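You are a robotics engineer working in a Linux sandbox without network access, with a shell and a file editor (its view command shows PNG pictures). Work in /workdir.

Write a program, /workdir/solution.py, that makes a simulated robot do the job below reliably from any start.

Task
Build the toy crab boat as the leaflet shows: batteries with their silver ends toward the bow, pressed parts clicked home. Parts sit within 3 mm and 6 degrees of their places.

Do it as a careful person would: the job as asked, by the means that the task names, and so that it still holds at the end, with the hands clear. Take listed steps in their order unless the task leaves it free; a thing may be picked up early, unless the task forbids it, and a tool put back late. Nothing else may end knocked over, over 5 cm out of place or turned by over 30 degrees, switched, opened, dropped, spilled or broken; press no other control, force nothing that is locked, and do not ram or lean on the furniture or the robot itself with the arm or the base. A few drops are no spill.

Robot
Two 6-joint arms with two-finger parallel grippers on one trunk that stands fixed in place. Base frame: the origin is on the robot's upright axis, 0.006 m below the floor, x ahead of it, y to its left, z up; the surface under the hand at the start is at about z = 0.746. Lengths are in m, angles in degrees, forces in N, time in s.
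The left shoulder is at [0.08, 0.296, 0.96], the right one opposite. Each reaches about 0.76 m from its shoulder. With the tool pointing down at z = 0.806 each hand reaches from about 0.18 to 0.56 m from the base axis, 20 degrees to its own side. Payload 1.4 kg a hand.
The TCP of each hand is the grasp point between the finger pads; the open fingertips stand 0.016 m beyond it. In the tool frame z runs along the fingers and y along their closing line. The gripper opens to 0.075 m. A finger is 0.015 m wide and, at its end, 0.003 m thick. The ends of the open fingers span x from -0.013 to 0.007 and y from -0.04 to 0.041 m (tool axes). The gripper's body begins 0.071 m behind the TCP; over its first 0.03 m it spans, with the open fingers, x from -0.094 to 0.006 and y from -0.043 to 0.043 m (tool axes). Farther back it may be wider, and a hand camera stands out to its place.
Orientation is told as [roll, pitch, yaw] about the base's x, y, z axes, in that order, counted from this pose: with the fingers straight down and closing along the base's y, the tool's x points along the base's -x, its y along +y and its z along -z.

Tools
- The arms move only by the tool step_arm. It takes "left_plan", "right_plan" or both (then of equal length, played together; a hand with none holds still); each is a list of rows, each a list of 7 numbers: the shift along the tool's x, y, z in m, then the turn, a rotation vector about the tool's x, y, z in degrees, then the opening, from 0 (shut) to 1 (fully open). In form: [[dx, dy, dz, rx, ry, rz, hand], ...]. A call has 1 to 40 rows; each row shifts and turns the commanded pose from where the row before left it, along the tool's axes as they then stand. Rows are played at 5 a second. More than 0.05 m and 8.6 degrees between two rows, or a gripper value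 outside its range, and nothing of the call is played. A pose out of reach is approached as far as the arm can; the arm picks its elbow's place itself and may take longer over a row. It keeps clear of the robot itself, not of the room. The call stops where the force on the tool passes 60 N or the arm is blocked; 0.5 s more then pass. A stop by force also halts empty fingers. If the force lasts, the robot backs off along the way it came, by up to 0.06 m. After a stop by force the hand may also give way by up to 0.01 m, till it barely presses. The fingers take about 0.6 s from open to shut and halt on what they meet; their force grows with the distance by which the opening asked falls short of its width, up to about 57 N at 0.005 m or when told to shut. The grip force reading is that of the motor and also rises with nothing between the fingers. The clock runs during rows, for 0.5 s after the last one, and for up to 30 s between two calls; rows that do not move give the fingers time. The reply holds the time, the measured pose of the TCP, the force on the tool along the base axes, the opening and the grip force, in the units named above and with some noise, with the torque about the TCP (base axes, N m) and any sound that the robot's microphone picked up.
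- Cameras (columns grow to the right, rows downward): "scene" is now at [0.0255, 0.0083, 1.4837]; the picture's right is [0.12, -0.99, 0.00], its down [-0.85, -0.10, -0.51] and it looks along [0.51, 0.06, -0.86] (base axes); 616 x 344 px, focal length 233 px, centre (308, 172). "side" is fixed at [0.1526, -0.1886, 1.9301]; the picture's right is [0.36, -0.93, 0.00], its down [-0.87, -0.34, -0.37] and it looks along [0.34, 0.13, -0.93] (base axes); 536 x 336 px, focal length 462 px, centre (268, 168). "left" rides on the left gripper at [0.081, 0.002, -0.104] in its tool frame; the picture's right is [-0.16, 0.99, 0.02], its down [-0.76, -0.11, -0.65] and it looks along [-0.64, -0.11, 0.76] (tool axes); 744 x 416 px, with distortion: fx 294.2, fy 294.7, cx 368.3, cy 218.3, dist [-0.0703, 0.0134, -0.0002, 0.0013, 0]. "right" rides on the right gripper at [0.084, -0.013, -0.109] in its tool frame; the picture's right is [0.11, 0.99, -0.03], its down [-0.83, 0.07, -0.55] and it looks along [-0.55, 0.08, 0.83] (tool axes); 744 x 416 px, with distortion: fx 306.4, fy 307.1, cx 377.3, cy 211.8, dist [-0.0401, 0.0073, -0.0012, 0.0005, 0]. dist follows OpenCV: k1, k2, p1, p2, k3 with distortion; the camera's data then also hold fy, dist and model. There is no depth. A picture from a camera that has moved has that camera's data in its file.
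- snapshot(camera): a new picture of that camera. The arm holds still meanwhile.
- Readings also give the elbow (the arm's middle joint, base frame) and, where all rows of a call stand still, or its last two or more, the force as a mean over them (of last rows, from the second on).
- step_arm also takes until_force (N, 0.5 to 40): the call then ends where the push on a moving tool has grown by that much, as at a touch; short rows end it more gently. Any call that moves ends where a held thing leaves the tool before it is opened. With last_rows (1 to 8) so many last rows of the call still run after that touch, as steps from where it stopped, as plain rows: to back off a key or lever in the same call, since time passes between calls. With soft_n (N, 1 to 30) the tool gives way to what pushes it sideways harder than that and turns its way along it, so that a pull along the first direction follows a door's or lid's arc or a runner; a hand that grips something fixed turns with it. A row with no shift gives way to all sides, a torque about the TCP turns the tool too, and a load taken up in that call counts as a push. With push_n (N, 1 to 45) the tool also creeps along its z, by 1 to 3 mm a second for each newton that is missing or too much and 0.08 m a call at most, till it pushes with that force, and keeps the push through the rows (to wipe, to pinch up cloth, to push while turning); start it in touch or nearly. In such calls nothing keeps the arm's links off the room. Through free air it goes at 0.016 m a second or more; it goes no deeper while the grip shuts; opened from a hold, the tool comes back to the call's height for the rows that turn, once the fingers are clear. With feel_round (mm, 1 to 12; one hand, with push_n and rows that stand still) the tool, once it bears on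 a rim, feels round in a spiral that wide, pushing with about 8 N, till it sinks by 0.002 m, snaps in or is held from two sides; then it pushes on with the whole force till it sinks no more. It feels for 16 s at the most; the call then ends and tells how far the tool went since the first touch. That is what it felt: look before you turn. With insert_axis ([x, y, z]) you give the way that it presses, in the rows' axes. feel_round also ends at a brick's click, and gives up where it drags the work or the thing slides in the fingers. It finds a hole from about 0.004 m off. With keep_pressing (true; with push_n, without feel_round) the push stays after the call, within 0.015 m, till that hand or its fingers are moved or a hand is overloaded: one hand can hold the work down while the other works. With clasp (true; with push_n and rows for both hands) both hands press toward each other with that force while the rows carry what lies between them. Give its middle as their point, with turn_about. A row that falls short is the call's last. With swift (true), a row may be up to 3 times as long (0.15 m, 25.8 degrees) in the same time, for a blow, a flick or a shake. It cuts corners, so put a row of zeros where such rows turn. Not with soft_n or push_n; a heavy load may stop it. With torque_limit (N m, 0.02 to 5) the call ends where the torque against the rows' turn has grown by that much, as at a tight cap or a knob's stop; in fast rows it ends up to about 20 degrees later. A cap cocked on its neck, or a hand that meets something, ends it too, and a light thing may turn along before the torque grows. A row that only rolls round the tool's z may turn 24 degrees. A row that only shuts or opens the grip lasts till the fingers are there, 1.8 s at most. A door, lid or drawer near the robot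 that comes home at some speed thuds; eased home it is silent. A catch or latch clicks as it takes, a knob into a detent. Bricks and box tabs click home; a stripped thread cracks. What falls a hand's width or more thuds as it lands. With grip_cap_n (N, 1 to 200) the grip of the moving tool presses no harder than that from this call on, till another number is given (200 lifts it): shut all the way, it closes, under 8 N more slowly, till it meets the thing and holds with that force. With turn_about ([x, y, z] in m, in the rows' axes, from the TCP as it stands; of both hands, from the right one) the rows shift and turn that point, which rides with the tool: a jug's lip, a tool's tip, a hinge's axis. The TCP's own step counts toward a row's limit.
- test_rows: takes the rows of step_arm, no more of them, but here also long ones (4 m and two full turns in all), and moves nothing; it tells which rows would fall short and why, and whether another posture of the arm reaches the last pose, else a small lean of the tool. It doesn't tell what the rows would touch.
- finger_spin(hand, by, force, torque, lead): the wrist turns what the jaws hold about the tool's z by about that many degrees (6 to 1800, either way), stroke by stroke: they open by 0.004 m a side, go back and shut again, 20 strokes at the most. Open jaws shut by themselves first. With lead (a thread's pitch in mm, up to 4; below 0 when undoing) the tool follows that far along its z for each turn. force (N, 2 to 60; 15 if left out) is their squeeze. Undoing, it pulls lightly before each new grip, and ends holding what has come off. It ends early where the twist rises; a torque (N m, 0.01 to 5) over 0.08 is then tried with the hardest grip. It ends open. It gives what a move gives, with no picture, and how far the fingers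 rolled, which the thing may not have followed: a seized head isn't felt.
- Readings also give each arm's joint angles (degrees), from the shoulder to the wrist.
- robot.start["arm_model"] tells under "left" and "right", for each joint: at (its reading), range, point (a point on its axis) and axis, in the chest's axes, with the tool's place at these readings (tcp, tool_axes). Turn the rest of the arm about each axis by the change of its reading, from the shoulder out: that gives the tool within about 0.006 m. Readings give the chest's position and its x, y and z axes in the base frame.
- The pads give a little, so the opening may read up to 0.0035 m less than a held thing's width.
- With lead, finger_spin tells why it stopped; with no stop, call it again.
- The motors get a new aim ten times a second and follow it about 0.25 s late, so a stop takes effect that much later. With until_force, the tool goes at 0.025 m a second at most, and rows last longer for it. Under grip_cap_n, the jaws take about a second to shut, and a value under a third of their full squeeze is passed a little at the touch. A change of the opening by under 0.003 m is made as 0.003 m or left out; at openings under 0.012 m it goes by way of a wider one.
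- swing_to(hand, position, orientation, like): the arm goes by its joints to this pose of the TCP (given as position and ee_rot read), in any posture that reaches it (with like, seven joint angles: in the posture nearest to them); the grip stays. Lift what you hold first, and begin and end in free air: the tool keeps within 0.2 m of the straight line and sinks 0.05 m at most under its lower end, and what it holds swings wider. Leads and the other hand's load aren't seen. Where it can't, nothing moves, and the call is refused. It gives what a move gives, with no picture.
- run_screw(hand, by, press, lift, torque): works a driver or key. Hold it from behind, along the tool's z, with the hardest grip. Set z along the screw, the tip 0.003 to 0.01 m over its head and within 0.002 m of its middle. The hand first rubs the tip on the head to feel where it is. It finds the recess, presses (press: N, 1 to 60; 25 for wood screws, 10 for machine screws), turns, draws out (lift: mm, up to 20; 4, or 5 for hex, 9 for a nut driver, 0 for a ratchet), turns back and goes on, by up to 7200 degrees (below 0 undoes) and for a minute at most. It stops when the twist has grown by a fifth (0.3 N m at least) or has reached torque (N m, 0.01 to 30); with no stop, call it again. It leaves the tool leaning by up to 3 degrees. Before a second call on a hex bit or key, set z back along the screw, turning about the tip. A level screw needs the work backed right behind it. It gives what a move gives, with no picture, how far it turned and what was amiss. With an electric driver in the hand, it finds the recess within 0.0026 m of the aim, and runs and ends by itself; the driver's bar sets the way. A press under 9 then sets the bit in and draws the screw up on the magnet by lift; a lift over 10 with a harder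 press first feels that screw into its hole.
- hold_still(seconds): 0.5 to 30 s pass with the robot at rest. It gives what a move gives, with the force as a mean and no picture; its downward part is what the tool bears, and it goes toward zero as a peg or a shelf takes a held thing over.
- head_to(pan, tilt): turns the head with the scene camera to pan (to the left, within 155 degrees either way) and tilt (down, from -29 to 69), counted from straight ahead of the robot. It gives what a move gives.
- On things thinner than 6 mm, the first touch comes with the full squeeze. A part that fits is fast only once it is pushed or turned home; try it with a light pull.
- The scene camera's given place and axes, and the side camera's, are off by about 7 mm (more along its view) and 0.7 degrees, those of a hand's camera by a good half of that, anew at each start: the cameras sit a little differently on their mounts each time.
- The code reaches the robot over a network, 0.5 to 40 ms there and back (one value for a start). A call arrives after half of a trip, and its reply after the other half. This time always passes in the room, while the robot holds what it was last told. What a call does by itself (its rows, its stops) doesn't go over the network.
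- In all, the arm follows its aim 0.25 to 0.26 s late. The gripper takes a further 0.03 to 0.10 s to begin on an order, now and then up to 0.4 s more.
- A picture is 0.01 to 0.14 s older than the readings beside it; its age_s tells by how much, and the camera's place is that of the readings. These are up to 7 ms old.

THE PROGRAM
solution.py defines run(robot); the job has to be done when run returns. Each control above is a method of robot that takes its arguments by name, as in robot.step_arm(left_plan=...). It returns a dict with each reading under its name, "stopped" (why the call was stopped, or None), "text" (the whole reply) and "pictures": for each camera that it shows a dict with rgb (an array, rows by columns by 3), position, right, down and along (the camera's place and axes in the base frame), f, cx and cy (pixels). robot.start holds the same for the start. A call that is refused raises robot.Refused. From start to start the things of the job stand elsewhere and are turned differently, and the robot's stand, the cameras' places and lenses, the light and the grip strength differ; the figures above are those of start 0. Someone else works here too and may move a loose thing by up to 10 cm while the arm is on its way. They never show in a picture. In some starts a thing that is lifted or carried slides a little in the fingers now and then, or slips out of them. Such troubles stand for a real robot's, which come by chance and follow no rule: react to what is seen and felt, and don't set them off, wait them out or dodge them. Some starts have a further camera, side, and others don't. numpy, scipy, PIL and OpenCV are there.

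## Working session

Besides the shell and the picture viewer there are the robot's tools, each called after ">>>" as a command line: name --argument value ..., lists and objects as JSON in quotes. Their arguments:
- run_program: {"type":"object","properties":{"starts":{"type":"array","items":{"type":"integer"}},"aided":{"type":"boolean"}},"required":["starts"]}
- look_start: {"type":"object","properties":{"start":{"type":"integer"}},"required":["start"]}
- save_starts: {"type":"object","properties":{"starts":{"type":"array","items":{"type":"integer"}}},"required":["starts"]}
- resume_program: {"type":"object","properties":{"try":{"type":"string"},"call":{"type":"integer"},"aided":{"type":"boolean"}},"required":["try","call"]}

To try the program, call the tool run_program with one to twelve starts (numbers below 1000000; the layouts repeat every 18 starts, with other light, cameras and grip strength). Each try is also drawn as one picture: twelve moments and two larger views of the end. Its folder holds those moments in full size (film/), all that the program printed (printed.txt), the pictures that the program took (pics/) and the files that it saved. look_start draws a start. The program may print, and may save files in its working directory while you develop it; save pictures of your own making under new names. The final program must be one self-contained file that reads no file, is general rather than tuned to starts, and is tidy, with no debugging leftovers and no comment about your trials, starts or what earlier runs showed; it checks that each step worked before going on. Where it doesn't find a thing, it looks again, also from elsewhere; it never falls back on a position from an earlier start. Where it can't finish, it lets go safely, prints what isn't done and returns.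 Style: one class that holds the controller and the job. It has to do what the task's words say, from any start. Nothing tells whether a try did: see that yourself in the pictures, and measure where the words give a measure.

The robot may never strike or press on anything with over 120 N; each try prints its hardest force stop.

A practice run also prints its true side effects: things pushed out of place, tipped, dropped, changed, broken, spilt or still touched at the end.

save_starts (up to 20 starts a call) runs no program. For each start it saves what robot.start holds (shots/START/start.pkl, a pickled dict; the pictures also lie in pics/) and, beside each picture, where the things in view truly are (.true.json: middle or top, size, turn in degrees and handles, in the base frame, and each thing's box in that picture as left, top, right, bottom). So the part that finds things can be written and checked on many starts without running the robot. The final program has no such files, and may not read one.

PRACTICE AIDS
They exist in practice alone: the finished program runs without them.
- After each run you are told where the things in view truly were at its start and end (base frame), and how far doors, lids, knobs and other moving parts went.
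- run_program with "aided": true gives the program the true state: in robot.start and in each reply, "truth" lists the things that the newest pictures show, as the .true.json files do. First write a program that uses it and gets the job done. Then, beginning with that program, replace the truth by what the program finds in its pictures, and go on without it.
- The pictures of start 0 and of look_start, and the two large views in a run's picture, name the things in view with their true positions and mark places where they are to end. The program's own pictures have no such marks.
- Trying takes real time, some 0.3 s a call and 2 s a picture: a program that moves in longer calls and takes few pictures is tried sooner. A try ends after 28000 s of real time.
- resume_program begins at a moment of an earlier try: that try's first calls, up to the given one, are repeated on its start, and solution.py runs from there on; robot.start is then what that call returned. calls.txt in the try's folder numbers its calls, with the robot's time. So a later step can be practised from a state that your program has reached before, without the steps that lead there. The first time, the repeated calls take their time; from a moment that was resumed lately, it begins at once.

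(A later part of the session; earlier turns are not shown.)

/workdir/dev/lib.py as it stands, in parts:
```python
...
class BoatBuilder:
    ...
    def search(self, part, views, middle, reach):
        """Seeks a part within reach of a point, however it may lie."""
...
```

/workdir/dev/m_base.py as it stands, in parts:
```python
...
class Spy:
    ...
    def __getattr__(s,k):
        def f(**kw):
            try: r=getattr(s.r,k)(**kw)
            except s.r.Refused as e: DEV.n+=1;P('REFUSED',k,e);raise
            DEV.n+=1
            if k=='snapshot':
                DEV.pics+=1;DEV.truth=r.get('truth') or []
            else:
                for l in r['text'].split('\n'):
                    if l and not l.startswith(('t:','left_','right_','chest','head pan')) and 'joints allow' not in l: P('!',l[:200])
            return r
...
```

>>> run_program --starts '[14,16]' --aided true

```text
start 14: the program ran to its end; ended at 1813 s after 991 calls; force stops 0; side effects: none; picture: runs/022_start14/film.png
truly, at the start (base frame, m): ballast bar middle [0.505, -0.33, 0.755], turned 43.0 degrees; toy creel middle [0.407, 0.25, 0.761], turned -125.0 degrees; toy creel middle [0.346, 0.171, 0.761], turned -41.0 degrees; fish hatch middle [0.569, -0.482, 0.758], turned 83.0 degrees; winch drum middle [0.606, 0.256, 0.759], turned -107.0 degrees; wheelhouse middle [0.769, -0.444, 0.769], turned 71.0 degrees; smoke stack middle [0.423, -0.4, 0.765], turned 73.0 degrees; boat mast middle [0.604, 0.446, 0.815], turned 121.0 degrees; life ring middle [0.644, -0.479, 0.752], turned -60.0 degrees; boat rudder middle [0.638, 0.113, 0.769], turned -82.0 degrees; battery middle [0.262, 0.088, 0.754], turned -7.0 degrees; battery middle [0.42, 0.143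, 0.754], turned 30.0 degrees; boat motor middle [0.506, 0.444, 0.757], turned -114.0 degrees; boat deck middle [0.371, -0.185, 0.76], turned -86.0 degrees; cabin roof middle [0.377, 0.388, 0.759], turned 125.0 degrees; red side light middle [0.222, 0.285, 0.754], turned 62.0 degrees
truly, at the end (base frame, m): ballast bar middle [0.564, -0.153, 0.782], turned 102.0 degrees; toy creel middle [0.523, 0.041, 0.836], turned 102.0 degrees; toy creel middle [0.532, 0.001, 0.836], turned -78.0 degrees; fish hatch middle [0.54, -0.042, 0.834], turned 102.0 degrees; winch drum middle [0.548, -0.082, 0.839], turned -78.0 degrees; wheelhouse middle [0.562, -0.141, 0.845], turned -78.0 degrees; smoke stack middle [0.423, -0.4, 0.765], turned 73.0 degrees; boat mast middle [0.572, -0.189, 0.891], turned 103.0 degrees; life ring middle [0.644, -0.479, 0.752], turned -60.0 degrees; boat rudder middle [0.508, 0.109, 0.792], turned -76.0 degrees; battery middle [0.551, -0.09, 0.785], turned -78.0 degrees; battery middle [0.538, -0.03, 0.786], turned -77.0 degrees; boat motor middle [0.525, 0.032, 0.784], turned -78.0 degrees; boat deck middle [0.552, -0.096, 0.831], turned -78.0 degrees; cabin roof middle [0.377, 0.388, 0.759], turned 125.0 degrees; green side light middle [0.429, -0.45, 0.754], turned 46.0 degrees

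start 16: the program ran to its end; ended at 1839 s after 999 calls; force stops 0; side effects: none; picture: runs/022_start16/film.png
truly, at the start (base frame, m): ballast bar middle [0.625, 0.119, 0.74], turned 162.0 degrees; toy creel middle [0.427, -0.417, 0.745], turned 104.0 degrees; toy creel middle [0.313, 0.117, 0.745], turned 131.0 degrees; fish hatch middle [0.393, -0.572, 0.742], turned 136.0 degrees; winch drum middle [0.631, 0.394, 0.743], turned 79.0 degrees; wheelhouse middle [0.676, -0.559, 0.753], turned -117.0 degrees; smoke stack middle [0.361, 0.075, 0.749], turned -173.0 degrees; boat mast middle [0.438, 0.295, 0.8], turned 51.0 degrees; life ring middle [0.616, -0.281, 0.737], turned 140.0 degrees; boat rudder middle [0.234, 0.257, 0.753], turned 112.0 degrees; battery middle [0.368, 0.375, 0.739], turned -167.0 degrees; battery middle [0.378, 0.31, 0.739], turned -74.0 degrees; boat motor middle [0.355, 0.175, 0.741], turned 112.0 degrees; boat deck middle [0.353, -0.143, 0.744], turned -90.0 degrees; cabin roof middle [0.683, 0.312, 0.743], turned -124.0 degrees; red side light middle [0.518, -0.577, 0.738], turned 110.0 degrees
truly, at the end (base frame, m): ballast bar middle [0.51, -0.168, 0.766], turned 90.0 degrees; toy creel middle [0.51, 0.03, 0.821], turned -90.0 degrees; toy creel middle [0.51, -0.011, 0.821], turned 90.0 degrees; fish hatch middle [0.51, -0.054, 0.819], turned -90.0 degrees; winch drum middle [0.51, -0.096, 0.823], turned 90.0 degrees; wheelhouse middle [0.511, -0.156, 0.829], turned -90.0 degrees; smoke stack middle [0.361, 0.075, 0.749], turned -173.0 degrees; boat mast middle [0.511, -0.206, 0.875], turned -78.0 degrees; life ring middle [0.616, -0.281, 0.737], turned 140.0 degrees; boat rudder middle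 [0.51, 0.1, 0.776], turned -95.0 degrees; battery middle [0.51, -0.103, 0.769], turned -90.0 degrees; battery middle [0.51, -0.042, 0.769], turned -90.0 degrees; boat motor middle [0.51, 0.022, 0.767], turned -90.0 degrees; boat deck middle [0.51, -0.109, 0.816], turned -90.0 degrees; cabin roof middle [0.681, 0.39, 0.743], turned -123.0 degrees; red side light middle [0.518, -0.577, 0.738], turned 110.0 degrees
```

```bash
cd /workdir; cat > dev/sm <<'E'
#!/usr/bin/env python3
# sm RUN... : one line per step
import sys,re,glob
for run in sys.argv[1:]:
  for d in sorted(glob.glob('/workdir/runs/'+(run if '_' in run else run+'_*'))):
    print('##',d[14:]);cur=''
    for l in open(d+'/log.txt'):
        if not re.match(r' *\d+ +\d+ +\d+ ',l): continue
        n,t,rt,r=l.split(None,3);r=re.sub(r' +',' ',r.strip()).replace('[ ','[').replace('. ',' ').replace(' ]',']');w=r.split()
        if w[0]=='=====':
            if w[-1] in('True','False'): print(cur,'' if w[-1]=='True' else 'FAILED');cur=''
            else: cur and print(cur);cur=f'{n} '+' '.join(w[1:])+':'
        elif w[0]=='pick': m=re.search(r'(left|right) (c\d+ w\d+)',r);cur+=f' <{n}{m[1][0].upper()} {m[2]}>'
        elif w[0]=='picked': cur+=' nopick' if w[1]=='False' else ''
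        elif w[0]=='inserted': cur+=' in' if w[1]=='True' else ' x'
        elif w[0]=='pressed': cur+=' P'+w[1][0]+r[r.index('['):r.index(']')+1]
        elif w[0]=='misfit': cur+=' m'+r[7:]
        elif w[0]=='locate': cur+=' loc'+w[1][0]
        elif w[0]=='search': cur+=' s'+w[1]
        elif w[0]=='!': cur+=' !'+re.sub(r'stopped in row \d+ |heard: ','',r[2:])[:38]
        elif w[0] not in('refit','settle'): cur+=f' {n}:'+r[:60]
    print(cur,'end',n,t,rt)
E
chmod +x dev/sm; dev/sm 022
```

```text
## 022_start14
2 ballast: <2R c12 w55> nopick s40 s140 locT <19R c12 w55> in m[-0.1 -0.6 0.5] 0.4 
47 motor: <47L c10 w24> <61L c16 w24> in PF[3.4 2.4 1.2 -0.6 -8.7 -15.3 1.8] m[-0.2 0.3 1] 1.5 
109 battery: <109L c17 w14> in !snap PT[3.4 -0.1 1.1] m[0.9 0.1 0.1] 0.5 
149 battery: <149R c14 w14> in !snap PT[-4.2 1.6 -0] m[-0.3 0.2 0.1] 0.3 
187 rudder: <187L c11 w14> <208L c12 w4> in PF[-0.3 -3 -7.3 -11.6 -15.1 -21.3 -6.8] m[-1.5 0.5 1.1] 1.0 
241 deck: <241R c11 w50> x in !snap PT[0.8 -1.4 0] m[0.8 0.1 0.1] 0.4 
297 creel: <297L c12 w39> in PF[0.6 -0.9 -2.3 -6.6 -14.2 -16.5 -0.3] m[0.2 -0.1 -0.3] 0.9 
368 creel: <368L c11 w39> in PF[-0.3 -1.7 -2.9 -6.3 -14 -19.5 -3.7] m[-0.6 0.1 -1.1] 0.9 
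419 drum: <419L c15 w18> x x in !stops so far: 1 !(left hand): the arm was blocked; the  !stops so far: 1 !stops so far: 1 PF[-0.3 1.5 3.6 10.3 17.8 3.1 3] !stops so far: 1 !stops so far: 1 !stops so far: 1 m[-0.3 0 0.2] 0.2 
503 hatch: <503R c12 w12> !stops so far: 1 !stops so far: 1 !stops so far: 1 !stops so far: 1 !stops so far: 1 !stops so far: 1 !stops so far: 1 !stops so far: 1 !stops so far: 1 !stops so far: 1 !stops so far: 1 !stops so far: 1 !stops so far: 1 !stops so far: 1 !stops so far: 1 !stops so far: 1 !stops so far: 1 !stops so far: 1 !stops so far: 1 !stops so far: 1 !stops so far: 1 !stops so far: 1 !stops so far: 1 nopick !stops so far: 1 !stops so far: 1 locT <531R c12 w12> !stops so far: 1 !stops so far: 1 !stops so far: 1 !stops so far: 1 !stops so far: 1 !stops so far: 1 !stops so far: 1 !stops so far: 1 !stops so far: 1 !stops so far: 1 !stops so far: 1 !stops so far: 1 !stops so far: 1 !stops so far: 1 !stops so far: 1 !stops so far: 1 !stops so far: 1 !stops so far: 1 !stops so far: 1 !stops so far: 1 !stops so far: 1 !stops so far: 1 nopick !stops so far: 1 !stops so far: 1 !stops so far: 1 s40 !stops so far: 1 !stops so far: 1 s140 !stops so far: 1 !stops so far: 1 locT <568R c12 w12> !stops so far: 1 !stops so far: 1 !stops so far: 1 !stops so far: 1 !stops so far: 1 !stops so far: 1 !stops so far: 1 !stops so far: 1 !stops so far: 1 !stops so far: 1 !stops so far: 1 !stops so far: 1 !stops so far: 1 !stops so far: 1 !stops so far: 1 !stops so far: 1 !stops so far: 1 !stops so far: 1 !stops so far: 1 !stops so far: 1 !stops so far: 1 !stops so far: 1 nopick !stops so far: 1 !stops so far: 1 !stops so far: 1 s40 !stops so far: 1 !stops so far: 1 locT <601R c12 w12> !stops so far: 1 !stops so far: 1 !stops so far: 1 !stops so far: 1 !stops so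 far: 1 !stops so far: 1 !stops so far: 1 !stops so far: 1 !stops so far: 1 !stops so far: 1 !stops so far: 1 !stops so far: 1 !stops so far: 1 !stops so far: 1 !stops so far: 1 !stops so far: 1 !stops so far: 1 !stops so far: 1 !stops so far: 1 !stops so far: 1 !stops so far: 1 !stops so far: 1 !stops so far: 1 !stops so far: 1 !stops so far: 1 !stops so far: 1 !stops so far: 1 !stops so far: 1 !stops so far: 1 !stops so far: 1 !stops so far: 1 !stops so far: 1 !stops so far: 1 !stops so far: 1 !stops so far: 1 !stops so far: 1 in !stops so far: 1 !stops so far: 1 !stops so far: 1 !stops so far: 1 !stops so far: 1 !stops so far: 1 !stops so far: 1 !stops so far: 1 PF[0.8 -0.6 -1.3 -3.2 -12 -14.6 -0] !stops so far: 1 !stops so far: 1 !stops so far: 1 FAILED
654 ring: <654R c19 w36> !stops so far: 1 nopick !stops so far: 1 !stops so far: 1 !stops so far: 1 s40 !stops so far: 1 !stops so far: 1 !stops so far: 1 !stops so far: 1 s140 !stops so far: 1 !stops so far: 1 !stops so far: 1 !stops so far: 1 !stops so far: 1 !stops so far: 1 s300 !right hand out of reach, approached as !stops so far: 1 !stops so far: 1 684:NO WAY right [-9.3 61.3 26.1 63.9 -8.8 113] [-16.6 58.8 86.6 !stops so far: 1 locF !stops so far: 1 !stops so far: 1 !stops so far: 1 s40 !stops so far: 1 !stops so far: 1 !stops so far: 1 !stops so far: 1 s140 !stops so far: 1 !stops so far: 1 locT <704R c19 w36> !stops so far: 1 nopick !stops so far: 1 !stops so far: 1 !stops so far: 1 s40 !stops so far: 1 !stops so far: 1 locT <716R c20 w36> !stops so far: 1 nopick FAILED
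718 mast: <718L c11 w7> !stops so far: 1 !stops so far: 1 !stops so far: 1 !stops so far: 1 !stops so far: 1 !stops so far: 1 !stops so far: 1 !stops so far: 1 !stops so far: 1 !stops so far: 1 !stops so far: 1 !stops so far: 1 !stops so far: 1 !stops so far: 1 !stops so far: 1 !stops so far: 1 !stops so far: 1 !stops so far: 1 !stops so far: 1 !stops so far: 1 !stops so far: 1 !stops so far: 1 <741R c10 w7> !stops so far: 1 !stops so far: 1 !stops so far: 1 !stops so far: 1 !stops so far: 1 !stops so far: 1 !stops so far: 1 !stops so far: 1 !stops so far: 1 !stops so far: 1 !stops so far: 1 !stops so far: 1 !stops so far: 1 !stops so far: 1 !stops so far: 1 in !stops so far: 1 !stops so far: 1 !stops so far: 1 !stops so far: 1 !stops so far: 1 !stops so far: 1 !stops so far: 2 !(right hand): the arm was blocked; the !stops so far: 2 !stops so far: 2 PF[-0.1 -1.6 -2.9 -5.5 -13.4 -0.1 -0.3] !stops so far: 2 !stops so far: 2 !stops so far: 2 m[-0.1 2.2 -1.2] 6.4 <774R c10 w7> !stops so far: 2 !stops so far: 2 !stops so far: 2 !stops so far: 2 !stops so far: 2 !stops so far: 2 !stops so far: 2 !stops so far: 2 !stops so far: 2 !stops so far: 2 !stops so far: 2 !stops so far: 2 !stops so far: 2 !stops so far: 2 !stops so far: 2 !stops so far: 2 !stops so far: 2 !stops so far: 2 !stops so far: 2 in !stops so far: 2 !stops so far: 2 !stops so far: 2 !stops so far: 2 !stops so far: 2 !stops so far: 2 !stops so far: 3 !(right hand): the arm was blocked; the !stops so far: 3 !stops so far: 3 PF[0.1 -1.3 -2.9 -5.4 -14 -0.1 -0.9] !stops so far: 3 !stops so far: 3 !stops so far: 3 m[0.4 0.9 -0.2] 0.3 
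811 wheelhouse: <811R c28 w57> !stops so far: 3 !stops so far: 3 !stops so far: 3 !stops so far: 3 !stops so far: 3 !stops so far: 3 !stops so far: 3 !stops so far: 3 !stops so far: 3 !stops so far: 3 !stops so far: 3 !stops so far: 3 !stops so far: 3 <826R c13 w3> !stops so far: 3 !stops so far: 3 !stops so far: 3 !stops so far: 3 !stops so far: 3 !stops so far: 3 !stops so far: 3 !stops so far: 3 !stops so far: 3 !stops so far: 3 !stops so far: 3 !stops so far: 3 !stops so far: 3 !stops so far: 3 !stops so far: 3 !stops so far: 3 !stops so far: 3 in !stops so far: 3 !stops so far: 3 !stops so far: 3 !stops so far: 3 !stops so far: 3 !stops so far: 3 !stops so far: 3 !stops so far: 3 PF[0 -0.6 -2 -3.8 -11.8 -13.9 -0.5] !stops so far: 3 !stops so far: 3 !stops so far: 3 m[-0.6 0.5 -0.2] 0.5 
860 roof: <860L c9 w12> !stops so far: 3 !stops so far: 3 !stops so far: 3 !stops so far: 3 !stops so far: 3 !stops so far: 3 !stops so far: 3 !stops so far: 3 !stops so far: 3 !stops so far: 3 !stops so far: 3 !stops so far: 3 !stops so far: 3 !stops so far: 3 !stops so far: 3 !stops so far: 3 !stops so far: 3 !stops so far: 3 !stops so far: 3 !stops so far: 3 !stops so far: 3 !stops so far: 3 !stops so far: 3 nopick !stops so far: 3 !stops so far: 3 !stops so far: 3 s40 !stops so far: 3 !stops so far: 3 locT <894L c9 w12> !stops so far: 3 !stops so far: 3 !stops so far: 3 !stops so far: 3 !stops so far: 3 !stops so far: 3 !stops so far: 3 !stops so far: 3 !stops so far: 3 !stops so far: 3 !stops so far: 3 !stops so far: 3 !stops so far: 3 !stops so far: 3 !stops so far: 3 !stops so far: 3 !stops so far: 3 !stops so far: 3 !stops so far: 3 !stops so far: 3 !stops so far: 3 !stops so far: 3 nopick !stops so far: 3 !stops so far: 3 !stops so far: 3 s40 !stops so far: 3 !stops so far: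 3 locT <927L c9 w12> !stops so far: 3 !stops so far: 3 !stops so far: 3 !stops so far: 3 !stops so far: 3 !stops so far: 3 !stops so far: 3 !stops so far: 3 !stops so far: 3 !stops so far: 3 !stops so far: 3 !stops so far: 3 !stops so far: 3 !stops so far: 3 !stops so far: 3 !stops so far: 3 !stops so far: 3 !stops so far: 3 !stops so far: 3 !stops so far: 3 !stops so far: 3 !stops so far: 3 nopick !stops so far: 3 !stops so far: 3 !stops so far: 3 s40 !stops so far: 3 !stops so far: 3 !stops so far: 3 !stops so far: 3 s140 !stops so far: 3 !stops so far: 3 locT <968L c9 w12> !stops so far: 3 !stops so far: 3 !stops so far: 3 !stops so far: 3 !stops so far: 3 !stops so far: 3 !stops so far: 3 !stops so far: 3 !stops so far: 3 !stops so far: 3 !stops so far: 3 !stops so far: 3 !stops so far: 3 !stops so far: 3 !stops so far: 3 !stops so far: 3 !stops so far: 3 !stops so far: 3 !stops so far: 3 !stops so far: 3 !stops so far: 3 !stops so far: 3 nopick FAILED
 end 991 1813 1935
## 022_start16
2 ballast: <2L c12 w24> <21R c12 w24> in m[0.2 -0.1 0.2] 0.9 
52 motor: <52L c10 w24> <67L c15 w24> x x in !snap PT[-0.1 -1.6 -2.9 -5.6 -9 -17.9 -1.3] m[-0 0.6 -0.9] 1.1 
131 battery: <131L c21 w14> in !snap PT[-2.9 -1.5 4.2 0.7] m[-0.1 -0.2 0] 0.5 
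178 battery: <178L c16 w14> <194R c13 w14> in !snap PT[-4.2 0.2 -0.5] m[-0.8 -0 0.1] 0.3 
233 rudder: <233L c13 w4> x x in PF[-1.2 -6.9 -12 -15.3 -19.2 -26.8 -10.4] m[1.3 -2.4 0.3] 11.1 <292L c13 w4> in PF[-1 -5.6 -11.1 -15.4 -19.1 -26.2 -11.7] m[-1.5 0.4 1.1] 0.7 
342 deck: <342R c9 w48> in PF[3.4 2.4 1.5 0.3 -6.7 -9.6 1.9] m[0.2 0.4 0.4] 1.2 
388 creel: <388L c11 w39> in PF[-1.4 -2.9 -4.4 -6.6 -11.3 -20.3 -2.6] m[0 0 -0.1] 0.5 
431 creel: <431R c13 w39> in PF[0.3 -1.2 -2.4 -5.3 -14.7 -22.1 -1.2] m[0.5 0.1 0] 0.4 
480 drum: <480L c14 w18> x x x x in !snap !stops so far: 1 !(left hand): the arm was blocked; the  !stops so far: 1 !stops so far: 1 PT[0.6 2.3 4.4 8.5 17.3 1.4 1.7] !stops so far: 1 !stops so far: 1 !stops so far: 1 m[-0.1 -0.4 0.3] 0.5 
596 hatch: <596R c11 w12> !stops so far: 1 !stops so far: 1 !stops so far: 1 !stops so far: 1 !stops so far: 1 !stops so far: 1 !stops so far: 1 !stops so far: 1 !stops so far: 1 !stops so far: 1 !stops so far: 1 !stops so far: 1 !stops so far: 1 !stops so far: 1 !stops so far: 1 !stops so far: 1 !stops so far: 1 !stops so far: 1 !stops so far: 1 !stops so far: 1 !stops so far: 1 !stops so far: 1 !stops so far: 1 !stops so far: 1 !stops so far: 1 !stops so far: 1 !stops so far: 1 !stops so far: 1 !stops so far: 1 !stops so far: 1 !stops so far: 1 !stops so far: 1 !stops so far: 1 !stops so far: 1 !stops so far: 1 !stops so far: 1 !stops so far: 1 !stops so far: 1 !stops so far: 1 !stops so far: 1 !stops so far: 1 !stops so far: 1 !stops so far: 1 !stops so far: 1 !stops so far: 1 x !stops so far: 1 !stops so far: 1 !stops so far: 1 !stops so far: 1 !stops so far: 1 !stops so far: 1 !stops so far: 1 !stops so far: 1 !stops so far: 1 !stops so far: 1 !stops so far: 1 !stops so far: 1 !stops so far: 1 x !stops so far: 1 !stops so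 far: 1 !stops so far: 1 !stops so far: 1 !stops so far: 1 !stops so far: 1 !stops so far: 1 !stops so far: 1 !stops so far: 1 !stops so far: 1 !stops so far: 1 !stops so far: 1 !stops so far: 1 x !stops so far: 1 !stops so far: 1 !stops so far: 1 !stops so far: 1 !stops so far: 1 !stops so far: 1 !stops so far: 1 !stops so far: 1 !stops so far: 1 !stops so far: 1 x !stops so far: 1 !stops so far: 1 !stops so far: 1 !stops so far: 1 !stops so far: 1 !stops so far: 1 !stops so far: 1 !stops so far: 1 !stops so far: 1 !stops so far: 1 !stops so far: 1 !stops so far: 1 !stops so far: 1 x !stops so far: 1 !stops so far: 1 !stops so far: 1 !stops so far: 1 !stops so far: 1 !stops so far: 1 !stops so far: 1 !stops so far: 1 PF[5.5 4.5 3.5 -0.9 -8.9 -11.1 1.7] !stops so far: 1 !stops so far: 1 !stops so far: 1 m[-0.4 0.3 0] 0.7 
715 ring: <715R c19 w36> !stops so far: 1 nopick !stops so far: 1 !stops so far: 1 !stops so far: 1 s40 !stops so far: 1 !stops so far: 1 locT <727R c17 w36> !stops so far: 1 nopick !stops so far: 1 !stops so far: 1 !stops so far: 1 s40 !stops so far: 1 !stops so far: 1 !stops so far: 1 locT <740R c18 w36> !stops so far: 1 nopick !stops so far: 1 !stops so far: 1 !stops so far: 1 s40 !stops so far: 1 !stops so far: 1 locT <752R c19 w36> !stops so far: 1 nopick FAILED
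754 mast: <754L c18 w7> !stops so far: 1 !stops so far: 1 !stops so far: 1 !stops so far: 1 !stops so far: 1 !stops so far: 1 !stops so far: 1 !stops so far: 1 !stops so far: 1 !stops so far: 1 !stops so far: 1 !stops so far: 1 !stops so far: 1 !stops so far: 1 !stops so far: 1 !stops so far: 1 !stops so far: 1 !stops so far: 1 !stops so far: 1 !stops so far: 1 !stops so far: 1 !stops so far: 1 !stops so far: 1 !stops so far: 1 !stops so far: 1 !stops so far: 1 !stops so far: 1 !stops so far: 1 !stops so far: 1 !stops so far: 1 in !stops so far: 1 !stops so far: 1 !stops so far: 1 !stops so far: 1 !stops so far: 1 !stops so far: 2 !(left hand): the arm was blocked; the  !stops so far: 2 !stops so far: 3 !(left hand): the arm was blocked; the  !stops so far: 3 !stops so far: 4 !(left hand): the arm was blocked; the  !stops so far: 4 PF[-1.7 -4.2 -7.6 -12.7 -1.9 -1.6 -1.3] !stops so far: 4 !stops so far: 4 !stops so far: 4 m[0.7 0.6 -0.1] 0.7 
804 wheelhouse: <804R c14 w3> !stops so far: 4 !stops so far: 4 !stops so far: 4 !stops so far: 4 !stops so far: 4 !stops so far: 4 !stops so far: 4 !stops so far: 4 !stops so far: 4 !stops so far: 4 !stops so far: 4 !right hand out of reach, approached as !stops so far: 4 !stops so far: 4 !stops so far: 4 !stops so far: 4 !stops so far: 4 !stops so far: 4 !stops so far: 4 !stops so far: 4 !stops so far: 4 nopick !stops so far: 4 !stops so far: 4 !stops so far: 4 s40 !stops so far: 4 !stops so far: 4 locT <837R c14 w3> !stops so far: 4 !stops so far: 4 !stops so far: 4 !stops so far: 4 !stops so far: 4 !stops so far: 4 !stops so far: 4 !stops so far: 4 !stops so far: 4 !stops so far: 4 !stops so far: 4 !stops so far: 4 !stops so far: 4 !stops so far: 4 !stops so far: 4 !stops so far: 4 !stops so far: 4 !stops so far: 4 !stops so far: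 4 !stops so far: 4 !stops so far: 4 !stops so far: 4 !stops so far: 4 !stops so far: 4 !stops so far: 4 !stops so far: 4 !stops so far: 4 !stops so far: 4 !stops so far: 4 !stops so far: 4 !stops so far: 4 !stops so far: 4 !stops so far: 4 !stops so far: 4 !stops so far: 4 x !stops so far: 4 !stops so far: 4 !stops so far: 4 !stops so far: 4 !stops so far: 4 !stops so far: 4 !stops so far: 4 !stops so far: 4 !stops so far: 4 !stops so far: 4 in !stops so far: 4 !stops so far: 4 !stops so far: 4 !stops so far: 4 !stops so far: 4 !stops so far: 4 !stops so far: 5 !(right hand): the arm was blocked; the !stops so far: 5 !stops so far: 5 PF[-0.3 -1.7 -4.3 -8 -14 -0.2 -0.9] !stops so far: 5 !stops so far: 5 !stops so far: 5 m[-0.2 0.3 -0.9] 1.4 
902 roof: <902L c12 w12> !stops so far: 5 !stops so far: 5 nopick !stops so far: 5 !stops so far: 5 !stops so far: 5 s40 !stops so far: 5 !stops so far: 5 s140 !stops so far: 5 !stops so far: 5 !stops so far: 5 !stops so far: 5 !stops so far: 5 !stops so far: 5 s300 !stops so far: 5 !stops so far: 5 locF !stops so far: 5 !stops so far: 5 !stops so far: 5 s40 !stops so far: 5 !stops so far: 5 s140 !stops so far: 5 !stops so far: 5 !stops so far: 5 !stops so far: 5 !stops so far: 5 !stops so far: 5 !stops so far: 5 s300 !stops so far: 5 !stops so far: 5 locT <958L c12 w12> !stops so far: 5 !stops so far: 5 !stops so far: 5 !stops so far: 5 !stops so far: 5 !stops so far: 5 !stops so far: 5 !stops so far: 5 !stops so far: 5 !stops so far: 5 !stops so far: 5 !stops so far: 5 !stops so far: 5 !stops so far: 5 !stops so far: 5 !stops so far: 5 !stops so far: 5 !stops so far: 5 !stops so far: 5 !stops so far: 5 !stops so far: 5 !stops so far: 5 nopick !stops so far: 5 !stops so far: 5 !stops so far: 5 s40 !stops so far: 5 !stops so far: 5 s140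 !stops so far: 5 !stops so far: 5 !stops so far: 5 !stops so far: 5 s300 locF FAILED
 end 999 1839 2248
```

```bash
cd /workdir; sed -i "s/'chest','head pan'))/'chest','head pan','stops so far'))/" dev/m_base.py; sed -i '/stops so far/d' runs/022_*/log.txt; for r in "14 2 8" "14 503 528" "14 640 660" "14 860 886" "16 715 718" "16 804 829" "16 902 906" "16 958 983"; do set -- $r; echo "-$1"; dev/lg 022_start$1 $2 $3 | cut -c1-130; done | head -c 5000
```

```text
-14
2 ===== ballast
2 pick ballast [501.8 -327.7 0.6] up[-0 -0 1] hd44 right c12 w55 op[70.8 61.8] tilt 21>20 to[559.8 -151.1 28.1]
4 refit [4] [99] mv [0.8 0.6 -0] 0.3 c
4 picked False op 71.0 0.0
-14
503 refit [61 65] [116 560] mv [-0.1 -0.1 0.2] 0.4 c [0.1 0.4 -0.5] [-0 -0.5 -0]
503 refit [61 64] [116 564] mv [-1.2 -0 1] 0.3 c [0.1 0.1 -0.4] [0.1 -0.3 0.1]
503 misfit [-0.3 0 0.2] 0.2
503 ===== drum True
503 ===== hatch
503 pick hatch [566.4 -478.5 0.4] up[0 -0 1] hd-97 right c12 w12 op[27.9 18.9] tilt 25>25 to[534.2 -40.1 76.6]
506 refit [43] [152] mv [2 2.7 0.1] 0.8 c
512 settle 5 8.5
518 settle 5 15.3
524 settle 5 15.7
527 picked False op 28.1 0.1
-14
642 inserted True [-0.5 -0 3.4 -0.4 1.5 0.6] entry 5.8
650 pressed False [0.8 -0.6 -1.3 -3.2 -12 -14.6 -0] op 11.9
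654 refit [58 68] [126 467] mv [-0.1 0.5 0] 0.3 c [0.1 -1.4 -0.8] [-0.4 0.2 0.3]
654 refit [59 69] [126 471] mv [-0.4 1.1 0.4] 1.1 c [-0 -0.4 -0.6] [-0.2 1 0.2]
654 ===== hatch False
654 ===== ring
654 pick ring [642.1 -475.2 0] up[-0 -0 1] hd31 right c19 w36 op[51.8 42.8] tilt 34>35 to[571.2 -216.3 79.9]
656 refit [20] [123] mv [-3.2 0.2 0.2] 9.7 c
656 picked False op 51.8 0.1
-14
860 refit [61 66] [115 409] mv [0.4 0.3 -0.1] 0.4 c [-0.7 -0.7 -0.6] [-0.1 -0.4 0.2]
860 refit [64 66] [91 409] mv [1.2 1.1 -0.4] 0.7 c [-0.2 -0.3 -0.6] [0.3 0.5 0.1]
860 misfit [-0.6 0.5 -0.2] 0.5
860 ===== wheelhouse True
860 ===== roof
860 pick roof [366.4 389.5 -0.5] up[-0 0 1] hd126 left c9 w12 op[27.7 18.7] tilt 5>5 to[304.7 41.6 0]
863 refit [47] [164] mv [0.7 -1.6 -0.5] 0.9 c
869 settle 5 10.3
875 settle 5 31.0
881 settle 5 29.3
884 picked False op 28.1 0.0
-16
715 refit [53 72] [141 324] mv [-0.1 0.7 -0] 0.7 c [0.4 -1.8 0] [-0.4 0.3 -0.1]
715 refit [55 72] [140 319] mv [0.2 2.1 -0.5] 0.7 c [0.1 -0.5 -0.1] [-0.3 1.2 0]
715 misfit [-0.4 0.3 0] 0.7
715 ===== hatch True
715 ===== ring
715 pick ring [613.8 -267.1 -1] up[-0 -0 1] hd52 right c19 w36 op[51.8 42.8] tilt 20>19 to[511.4 -225.7 80.2]
717 refit [23] [158] mv [0.2 0.6 -0.5] 4.9 c
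717 picked False op 51.8 0.1
-16
804 refit [69 57] [92 202] mv [-1.1 -0.4 -0] 0.5 c [2 0.7 0.4] [-1.2 0.3 0.1]
804 refit [74 58] [131 202] mv [-0.9 -3.1 -0.3] 2.6 c [0.4 0.2 0.3] [-1.6 -0.5 -0.1]
804 misfit [0.7 0.6 -0.1] 0.7
804 ===== mast True
804 ===== wheelhouse
804 pick wheelhouse [682.1 -542.8 -0.3] up[0 0 1] hd-116 right c14 w3 op[19.4 10.4] tilt 50>50 to[505 -145.4 75.3]
807 refit [46] [69] mv [2.4 0.3 -1.2] 5.2 c
813 settle 5 13.4
814 refit [60] [77] mv [-0.4 -0.2 0.1] 4.6 c
818 ! right hand out of reach, approached as far as the arm can: row 1 (row 1: the arm is stretched; short by 0.011 m and 1.0 degr
821 settle 6 9.4
822 refit [14] [66] mv [-0.1 3 0.5] 3.7 c
827 picked False op 18.9 0.1
-16
902 refit [68 65] [90 335] mv [-0.3 0.2 -0.3] 1.2 c [0.2 -0.4 -0.1] [-0.3 -0.1 0.5]
902 refit [70 65] [77 339] mv [-0.2 0.5 -1] 1.8 c [-0 -0.1 -0.2] [-0.2 0.2 0]
902 misfit [-0.2 0.3 -0.9] 1.4
902 ===== wheelhouse True
902 ===== roof
902 pick roof [662.1 329 -2.7] up[0 -0 1] hd-122 left c12 w12 op[27.6 18.6] tilt 35>35 to[292.4 -32.5 0]
905 refit [1] [173] mv [0.1 -0.1 0.1] 0.6 c
905 picked False op 28.2 0.0
-16
958 locate True [660.4 404.3 -3.3] up[0 -0 1] hd-122
958 pick roof [660.4 404.3 -3.3] up[0 -0 1] hd-122 left c12 w12 op[27.6 18.6] tilt 40>40 to[322.7 -45.8 0]
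960 refit [40] [169] mv [-1.2 1.6 -0.6] 0.4 c
966 settle 5 6.4
972 settle 5 32.1
978 settle 5 31.2
981 picked False op 28.2 0.0
```

```bash
cd /workdir; wc -l src/*.py; cat build.py; ls dev | head -100; ls runs | tail -10
```

```text
   103 src/00_head.py
   106 src/10_arm.py
   164 src/20_camera.py
   126 src/30_mesh.py
   210 src/35_shapes.py
    29 src/37_robot.py
   167 src/40_edges.py
   301 src/45_find.py
   335 src/50_plan.py
   133 src/60_control.py
    84 src/62_look.py
   182 src/64_handle.py
    71 src/66_job.py
  2011 total
import glob,sys
# python3 build.py [dev_main.py] : dev/lib.py always; solution.py = lib (+ dev main)
src='\n\n'.join(open(f).read().rstrip('\n')+'\n' for f in sorted(glob.glob('/workdir/src/*.py'))).replace('\n\n\n    # ---','\n\n    # ---')
open('/workdir/dev/lib.py','w').write(src)
if len(sys.argv)>1:
    extra='' if sys.argv[1]=='final' else '\n\n'+'\n'.join(open(f).read() for f in sys.argv[1:])
    open('/workdir/solution.py','w').write(src+extra)
__pycache__
base0.py
base_b.py
data.py
design.py
det.py
errfit.py
feas.py
fm.py
init9.py
initall.py
kin0.py
leaf.py
leaflet.png
lg
lib.py
lv.py
m_base.py
m_ext.py
m_fric.py
m_q.py
m_touch.py
meas.py
mont.py
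ortho.py
paints.py
plot.py
pnp.py
poses9.pkl
refit.py
sfm.py
shapefit.py
show9.py
showdet.py
sm
sub.py
tab.py
v.png
v2.png
vis.py
zoom.py
016_start0
016_start1
017_start0
018_start10
019_start14
020_start14
020_start16
021_start16
022_start14
022_start16
```

```bash
cd /workdir; cat src/00_head.py src/10_arm.py
```

```text
"""Builds the toy crab boat as its leaflet shows.

Lengths are in millimetres and angles in degrees, except where the robot is spoken to.
A pose is a 4 x 4 matrix; most helpers also take stacks of poses.
"""
import itertools
import re
from types import SimpleNamespace as Record

import cv2
import numpy as np
from scipy import ndimage, sparse
from scipy.linalg import block_diag
from scipy.sparse.csgraph import connected_components
from scipy.spatial import ConvexHull, cKDTree
from scipy.spatial.transform import Rotation

X, Y, Z = np.eye(3)


# ---------------------------------------------------------------- poses

def pose(rot=np.eye(3), at=(0, 0, 0)):
    rot, at = np.asarray(rot, float), np.asarray(at, float)
    out = np.zeros(np.broadcast_shapes(rot.shape[:-2], at.shape[:-1]) + (4, 4))
    out[..., :3, :3], out[..., :3, 3], out[..., 3, 3] = rot, at, 1
    return out


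def shift(x=0.0, y=0.0, z=0.0):
    return pose(at=np.stack(np.broadcast_arrays(x, y, z), -1))


def skew(v):
    out = np.zeros(np.shape(v)[:-1] + (3, 3))
    out[..., 0, 1], out[..., 0, 2], out[..., 1, 2] = -v[..., 2], v[..., 1], -v[..., 0]
    return out - out.swapaxes(-1, -2)


def turn(axis, degrees):
    k, a = skew(np.asarray(axis, float)), np.radians(np.asarray(degrees, float))[..., None, None]
    return pose(np.eye(3) + np.sin(a) * k + (1 - np.cos(a)) * (k @ k))


def inverse(t):
    rot = t[..., :3, :3].swapaxes(-1, -2)
    return pose(rot, -(rot @ t[..., :3, 3:])[..., 0])


def carry(t, points):
    """Points (n x 3, or a single one) as each of the poses places them."""
    points = np.asarray(points, float)
    if points.ndim == 1:
        return t[..., :3, :3] @ points + t[..., :3, 3]
    return points @ t[..., :3, :3].swapaxes(-1, -2) + t[..., None, :3, 3]


def nudge(six):
    """The pose of a shift and a rotation vector (radians)."""
    six = np.asarray(six, float)
    return pose(Rotation.from_rotvec(six[..., 3:]).as_matrix(), six[..., :3])


def six_of(t):
    """The inverse of nudge."""
    spin = Rotation.from_matrix(t[..., :3, :3].reshape(-1, 3, 3)).as_rotvec()
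    return np.concatenate([t[..., :3, 3], spin.reshape(t.shape[:-2] + (3,))], -1)


def length(v):
    return np.sqrt(np.einsum("...i,...i", v, v))


def unit(v):
    v = np.asarray(v, float)
    return v / np.maximum(length(v), 1e-12)[..., None]


def dot(a, b):
    return np.einsum("...i,...i", a, b)


def angle(a, b):
    return np.degrees(np.arccos(np.clip(dot(unit(a), unit(b)), -1, 1)))


def apart(a, b):
    """Distance and angle between poses."""
    trace = np.einsum("...ij,...ij", a[..., :3, :3], b[..., :3, :3])
    return length(a[..., :3, 3] - b[..., :3, 3]), np.degrees(np.arccos(np.clip((trace - 1) / 2, -1, 1)))


def heading(v):
    return np.degrees(np.arctan2(v[..., 1], v[..., 0]))


def among(thing, group):
    return any(thing is one for one in group)


def pairs(a, b):
    """Every product of a pose of the first stack with one of the second."""
    return (np.reshape(a, (-1, 1, 4, 4)) @ np.reshape(b, (1, -1, 4, 4))).reshape(-1, 4, 4)
# ---------------------------------------------------------------- the arms

SIDE = {"left": 1, "right": -1}
OTHER = {"left": "right", "right": "left"}
JOINT_AXES = np.array([Z, Y, Y, Y, X, Z])
JOINT_ZEROS = (0, 0, -90, -90, 0, 0)
LINKS = ((0, 0, 0), (20, 0, 0), (0, 0, 264), (245, 0, 60), (0, 0, -74), (0, 0, 0))
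TOOL = pose(np.diag([-1.0, 1.0, -1.0]), (-44, 0, -166.3))
JOINT_LOW = np.array([-110, -60, 26, -86, -84, -116])
JOINT_HIGH = np.array([110, 115, 168, 86, 84, 116])
STIFFNESS = np.radians([80, 80, 80, 10, 10, 10])  # N m for a degree
FRICTION = np.array([[.37, .47, .34, .64, .62, .58], [0, .098, .13, .5, .8, 0], [0, -.02, -.03, 0, -.3, 0]])


def arm_root(hand):
    return shift(60, 300 * SIDE[hand], 960)


def mirrored(hand, joints):
    """A posture of the left arm, for either arm."""
    s = SIDE[hand]
    return np.asarray(joints, float) * [s, 1, 1, 1, s, s]


def arm_frames(root, joints):
    """Poses of the six joints and, last, of the tool."""
    joints = np.asarray(joints, float)
    frame, frames = root, []
    for j in range(6):
        step = turn(JOINT_AXES[j], joints[..., j] + JOINT_ZEROS[j])
        step[..., :3, 3] = LINKS[j]
        frame = frame @ step
        frames.append(frame)
    return np.stack(frames + [frame @ TOOL], -3)


def tool_pose(root, joints):
    return arm_frames(root, joints)[..., 6, :, :]


def joint_lines(frames):
    """A point on each joint's axis, and the axis."""
    return frames[..., :6, :3, 3], (frames[..., :6, :3, :3] @ JOINT_AXES[:, :, None])[..., 0]


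def jacobian(frames, point):
    """Shift of a point and turn (radians) for a degree of each joint."""
    at, axes = joint_lines(frames)
    return np.radians(np.concatenate([np.cross(axes, point[..., None, :] - at), axes], -1)).swapaxes(-1, -2)


def gravity_torque(frames):
    """What the arm's own weight asks of each joint, in N m."""
    at, axes = joint_lines(frames)
    middles = [(at[..., j, :] + at[..., j + 1, :]) / 2 for j in (1, 2, 3, 4)]
    middles.append(carry(frames[..., 5, :, :], (0, 0, -70)))
    torque = np.zeros(at.shape[:-1])
    for link, (mass, middle) in enumerate(zip((1.4, 1.0, 0.45, 0.4, 0.6), middles), 1):
        torque += dot(np.cross(middle[..., None, :] - at, -0.0098 * mass * Z), axes) * (np.arange(6) <= link)
    return torque


def friction_lead(joints, way):
    """How far the motors' aim has to be ahead of joints that are to slide this way (1, 0 or -1 for each)."""
    torque = gravity_torque(arm_frames(np.eye(4), joints))
    return way * (FRICTION[0] + FRICTION[1] * abs(torque)) + FRICTION[2] * torque


def solve_arm(root, tool):
    """The joint angles that give a tool pose; the elbow is straight where it is out of reach."""
    tool = inverse(root) @ tool
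    x, z = tool[..., :3, 0], tool[..., :3, 2]
    wrist = tool[..., :3, 3] - 166.3 * z - 44 * x
    yaw = np.arctan2(wrist[..., 1], wrist[..., 0])
    c, s = np.cos(yaw), np.sin(yaw)
    pitch = np.arctan2(-z[..., 0] * c - z[..., 1] * s, -z[..., 2])
    roll = np.arcsin(np.clip(z[..., 1] * c - z[..., 0] * s, -1, 1))
    out = length(wrist[..., :2]) + 74 * np.sin(pitch) - 20
    up = wrist[..., 2] + 74 * np.cos(pitch)
    upper, fore = 264, np.hypot(245, 60)
    bend = np.arccos(np.clip((out ** 2 + up ** 2 - upper ** 2 - fore ** 2) / (2 * upper * fore), -1, 1))
    shoulder = np.arctan2(out, up) - np.arctan2(fore * np.sin(bend), upper + fore * np.cos(bend))
    elbow = bend + np.arctan2(60, 245)
    ahead = np.stack([np.cos(pitch) * c, np.cos(pitch) * s, -np.sin(pitch)], -1)
    spin = np.arctan2(dot(x, np.cross(z, ahead)), -dot(x, ahead))
    return np.degrees(np.stack([yaw, shoulder, elbow, pitch - shoulder - elbow + np.pi, roll, spin], -1))


def joint_room(joints):
    """How far the tightest joint is from its limit."""
    return np.minimum(joints - JOINT_LOW, JOINT_HIGH - joints).min(-1)


def reach_doubt(joints):
    """How unsure the readings are of the reach of a nearly straight arm."""
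    return 0.35 * np.maximum(47 - joints[..., 2], 0)


def in_steps(postures, far, turned):
    """The way from the first posture through the others, in steps that shift and turn the tool by at most so much."""
    way = []
    for one, two in zip(postures, postures[1:]):
        tools = tool_pose(np.eye(4), np.linspace(one, two, 9))
        shifts, turns = apart(tools[:-1], tools[1:])
        way.append(np.linspace(one, two, int(8 * max(shifts.max() / far, turns.max() / turned)) + 2)[1:])
    return np.vstack(way)
```

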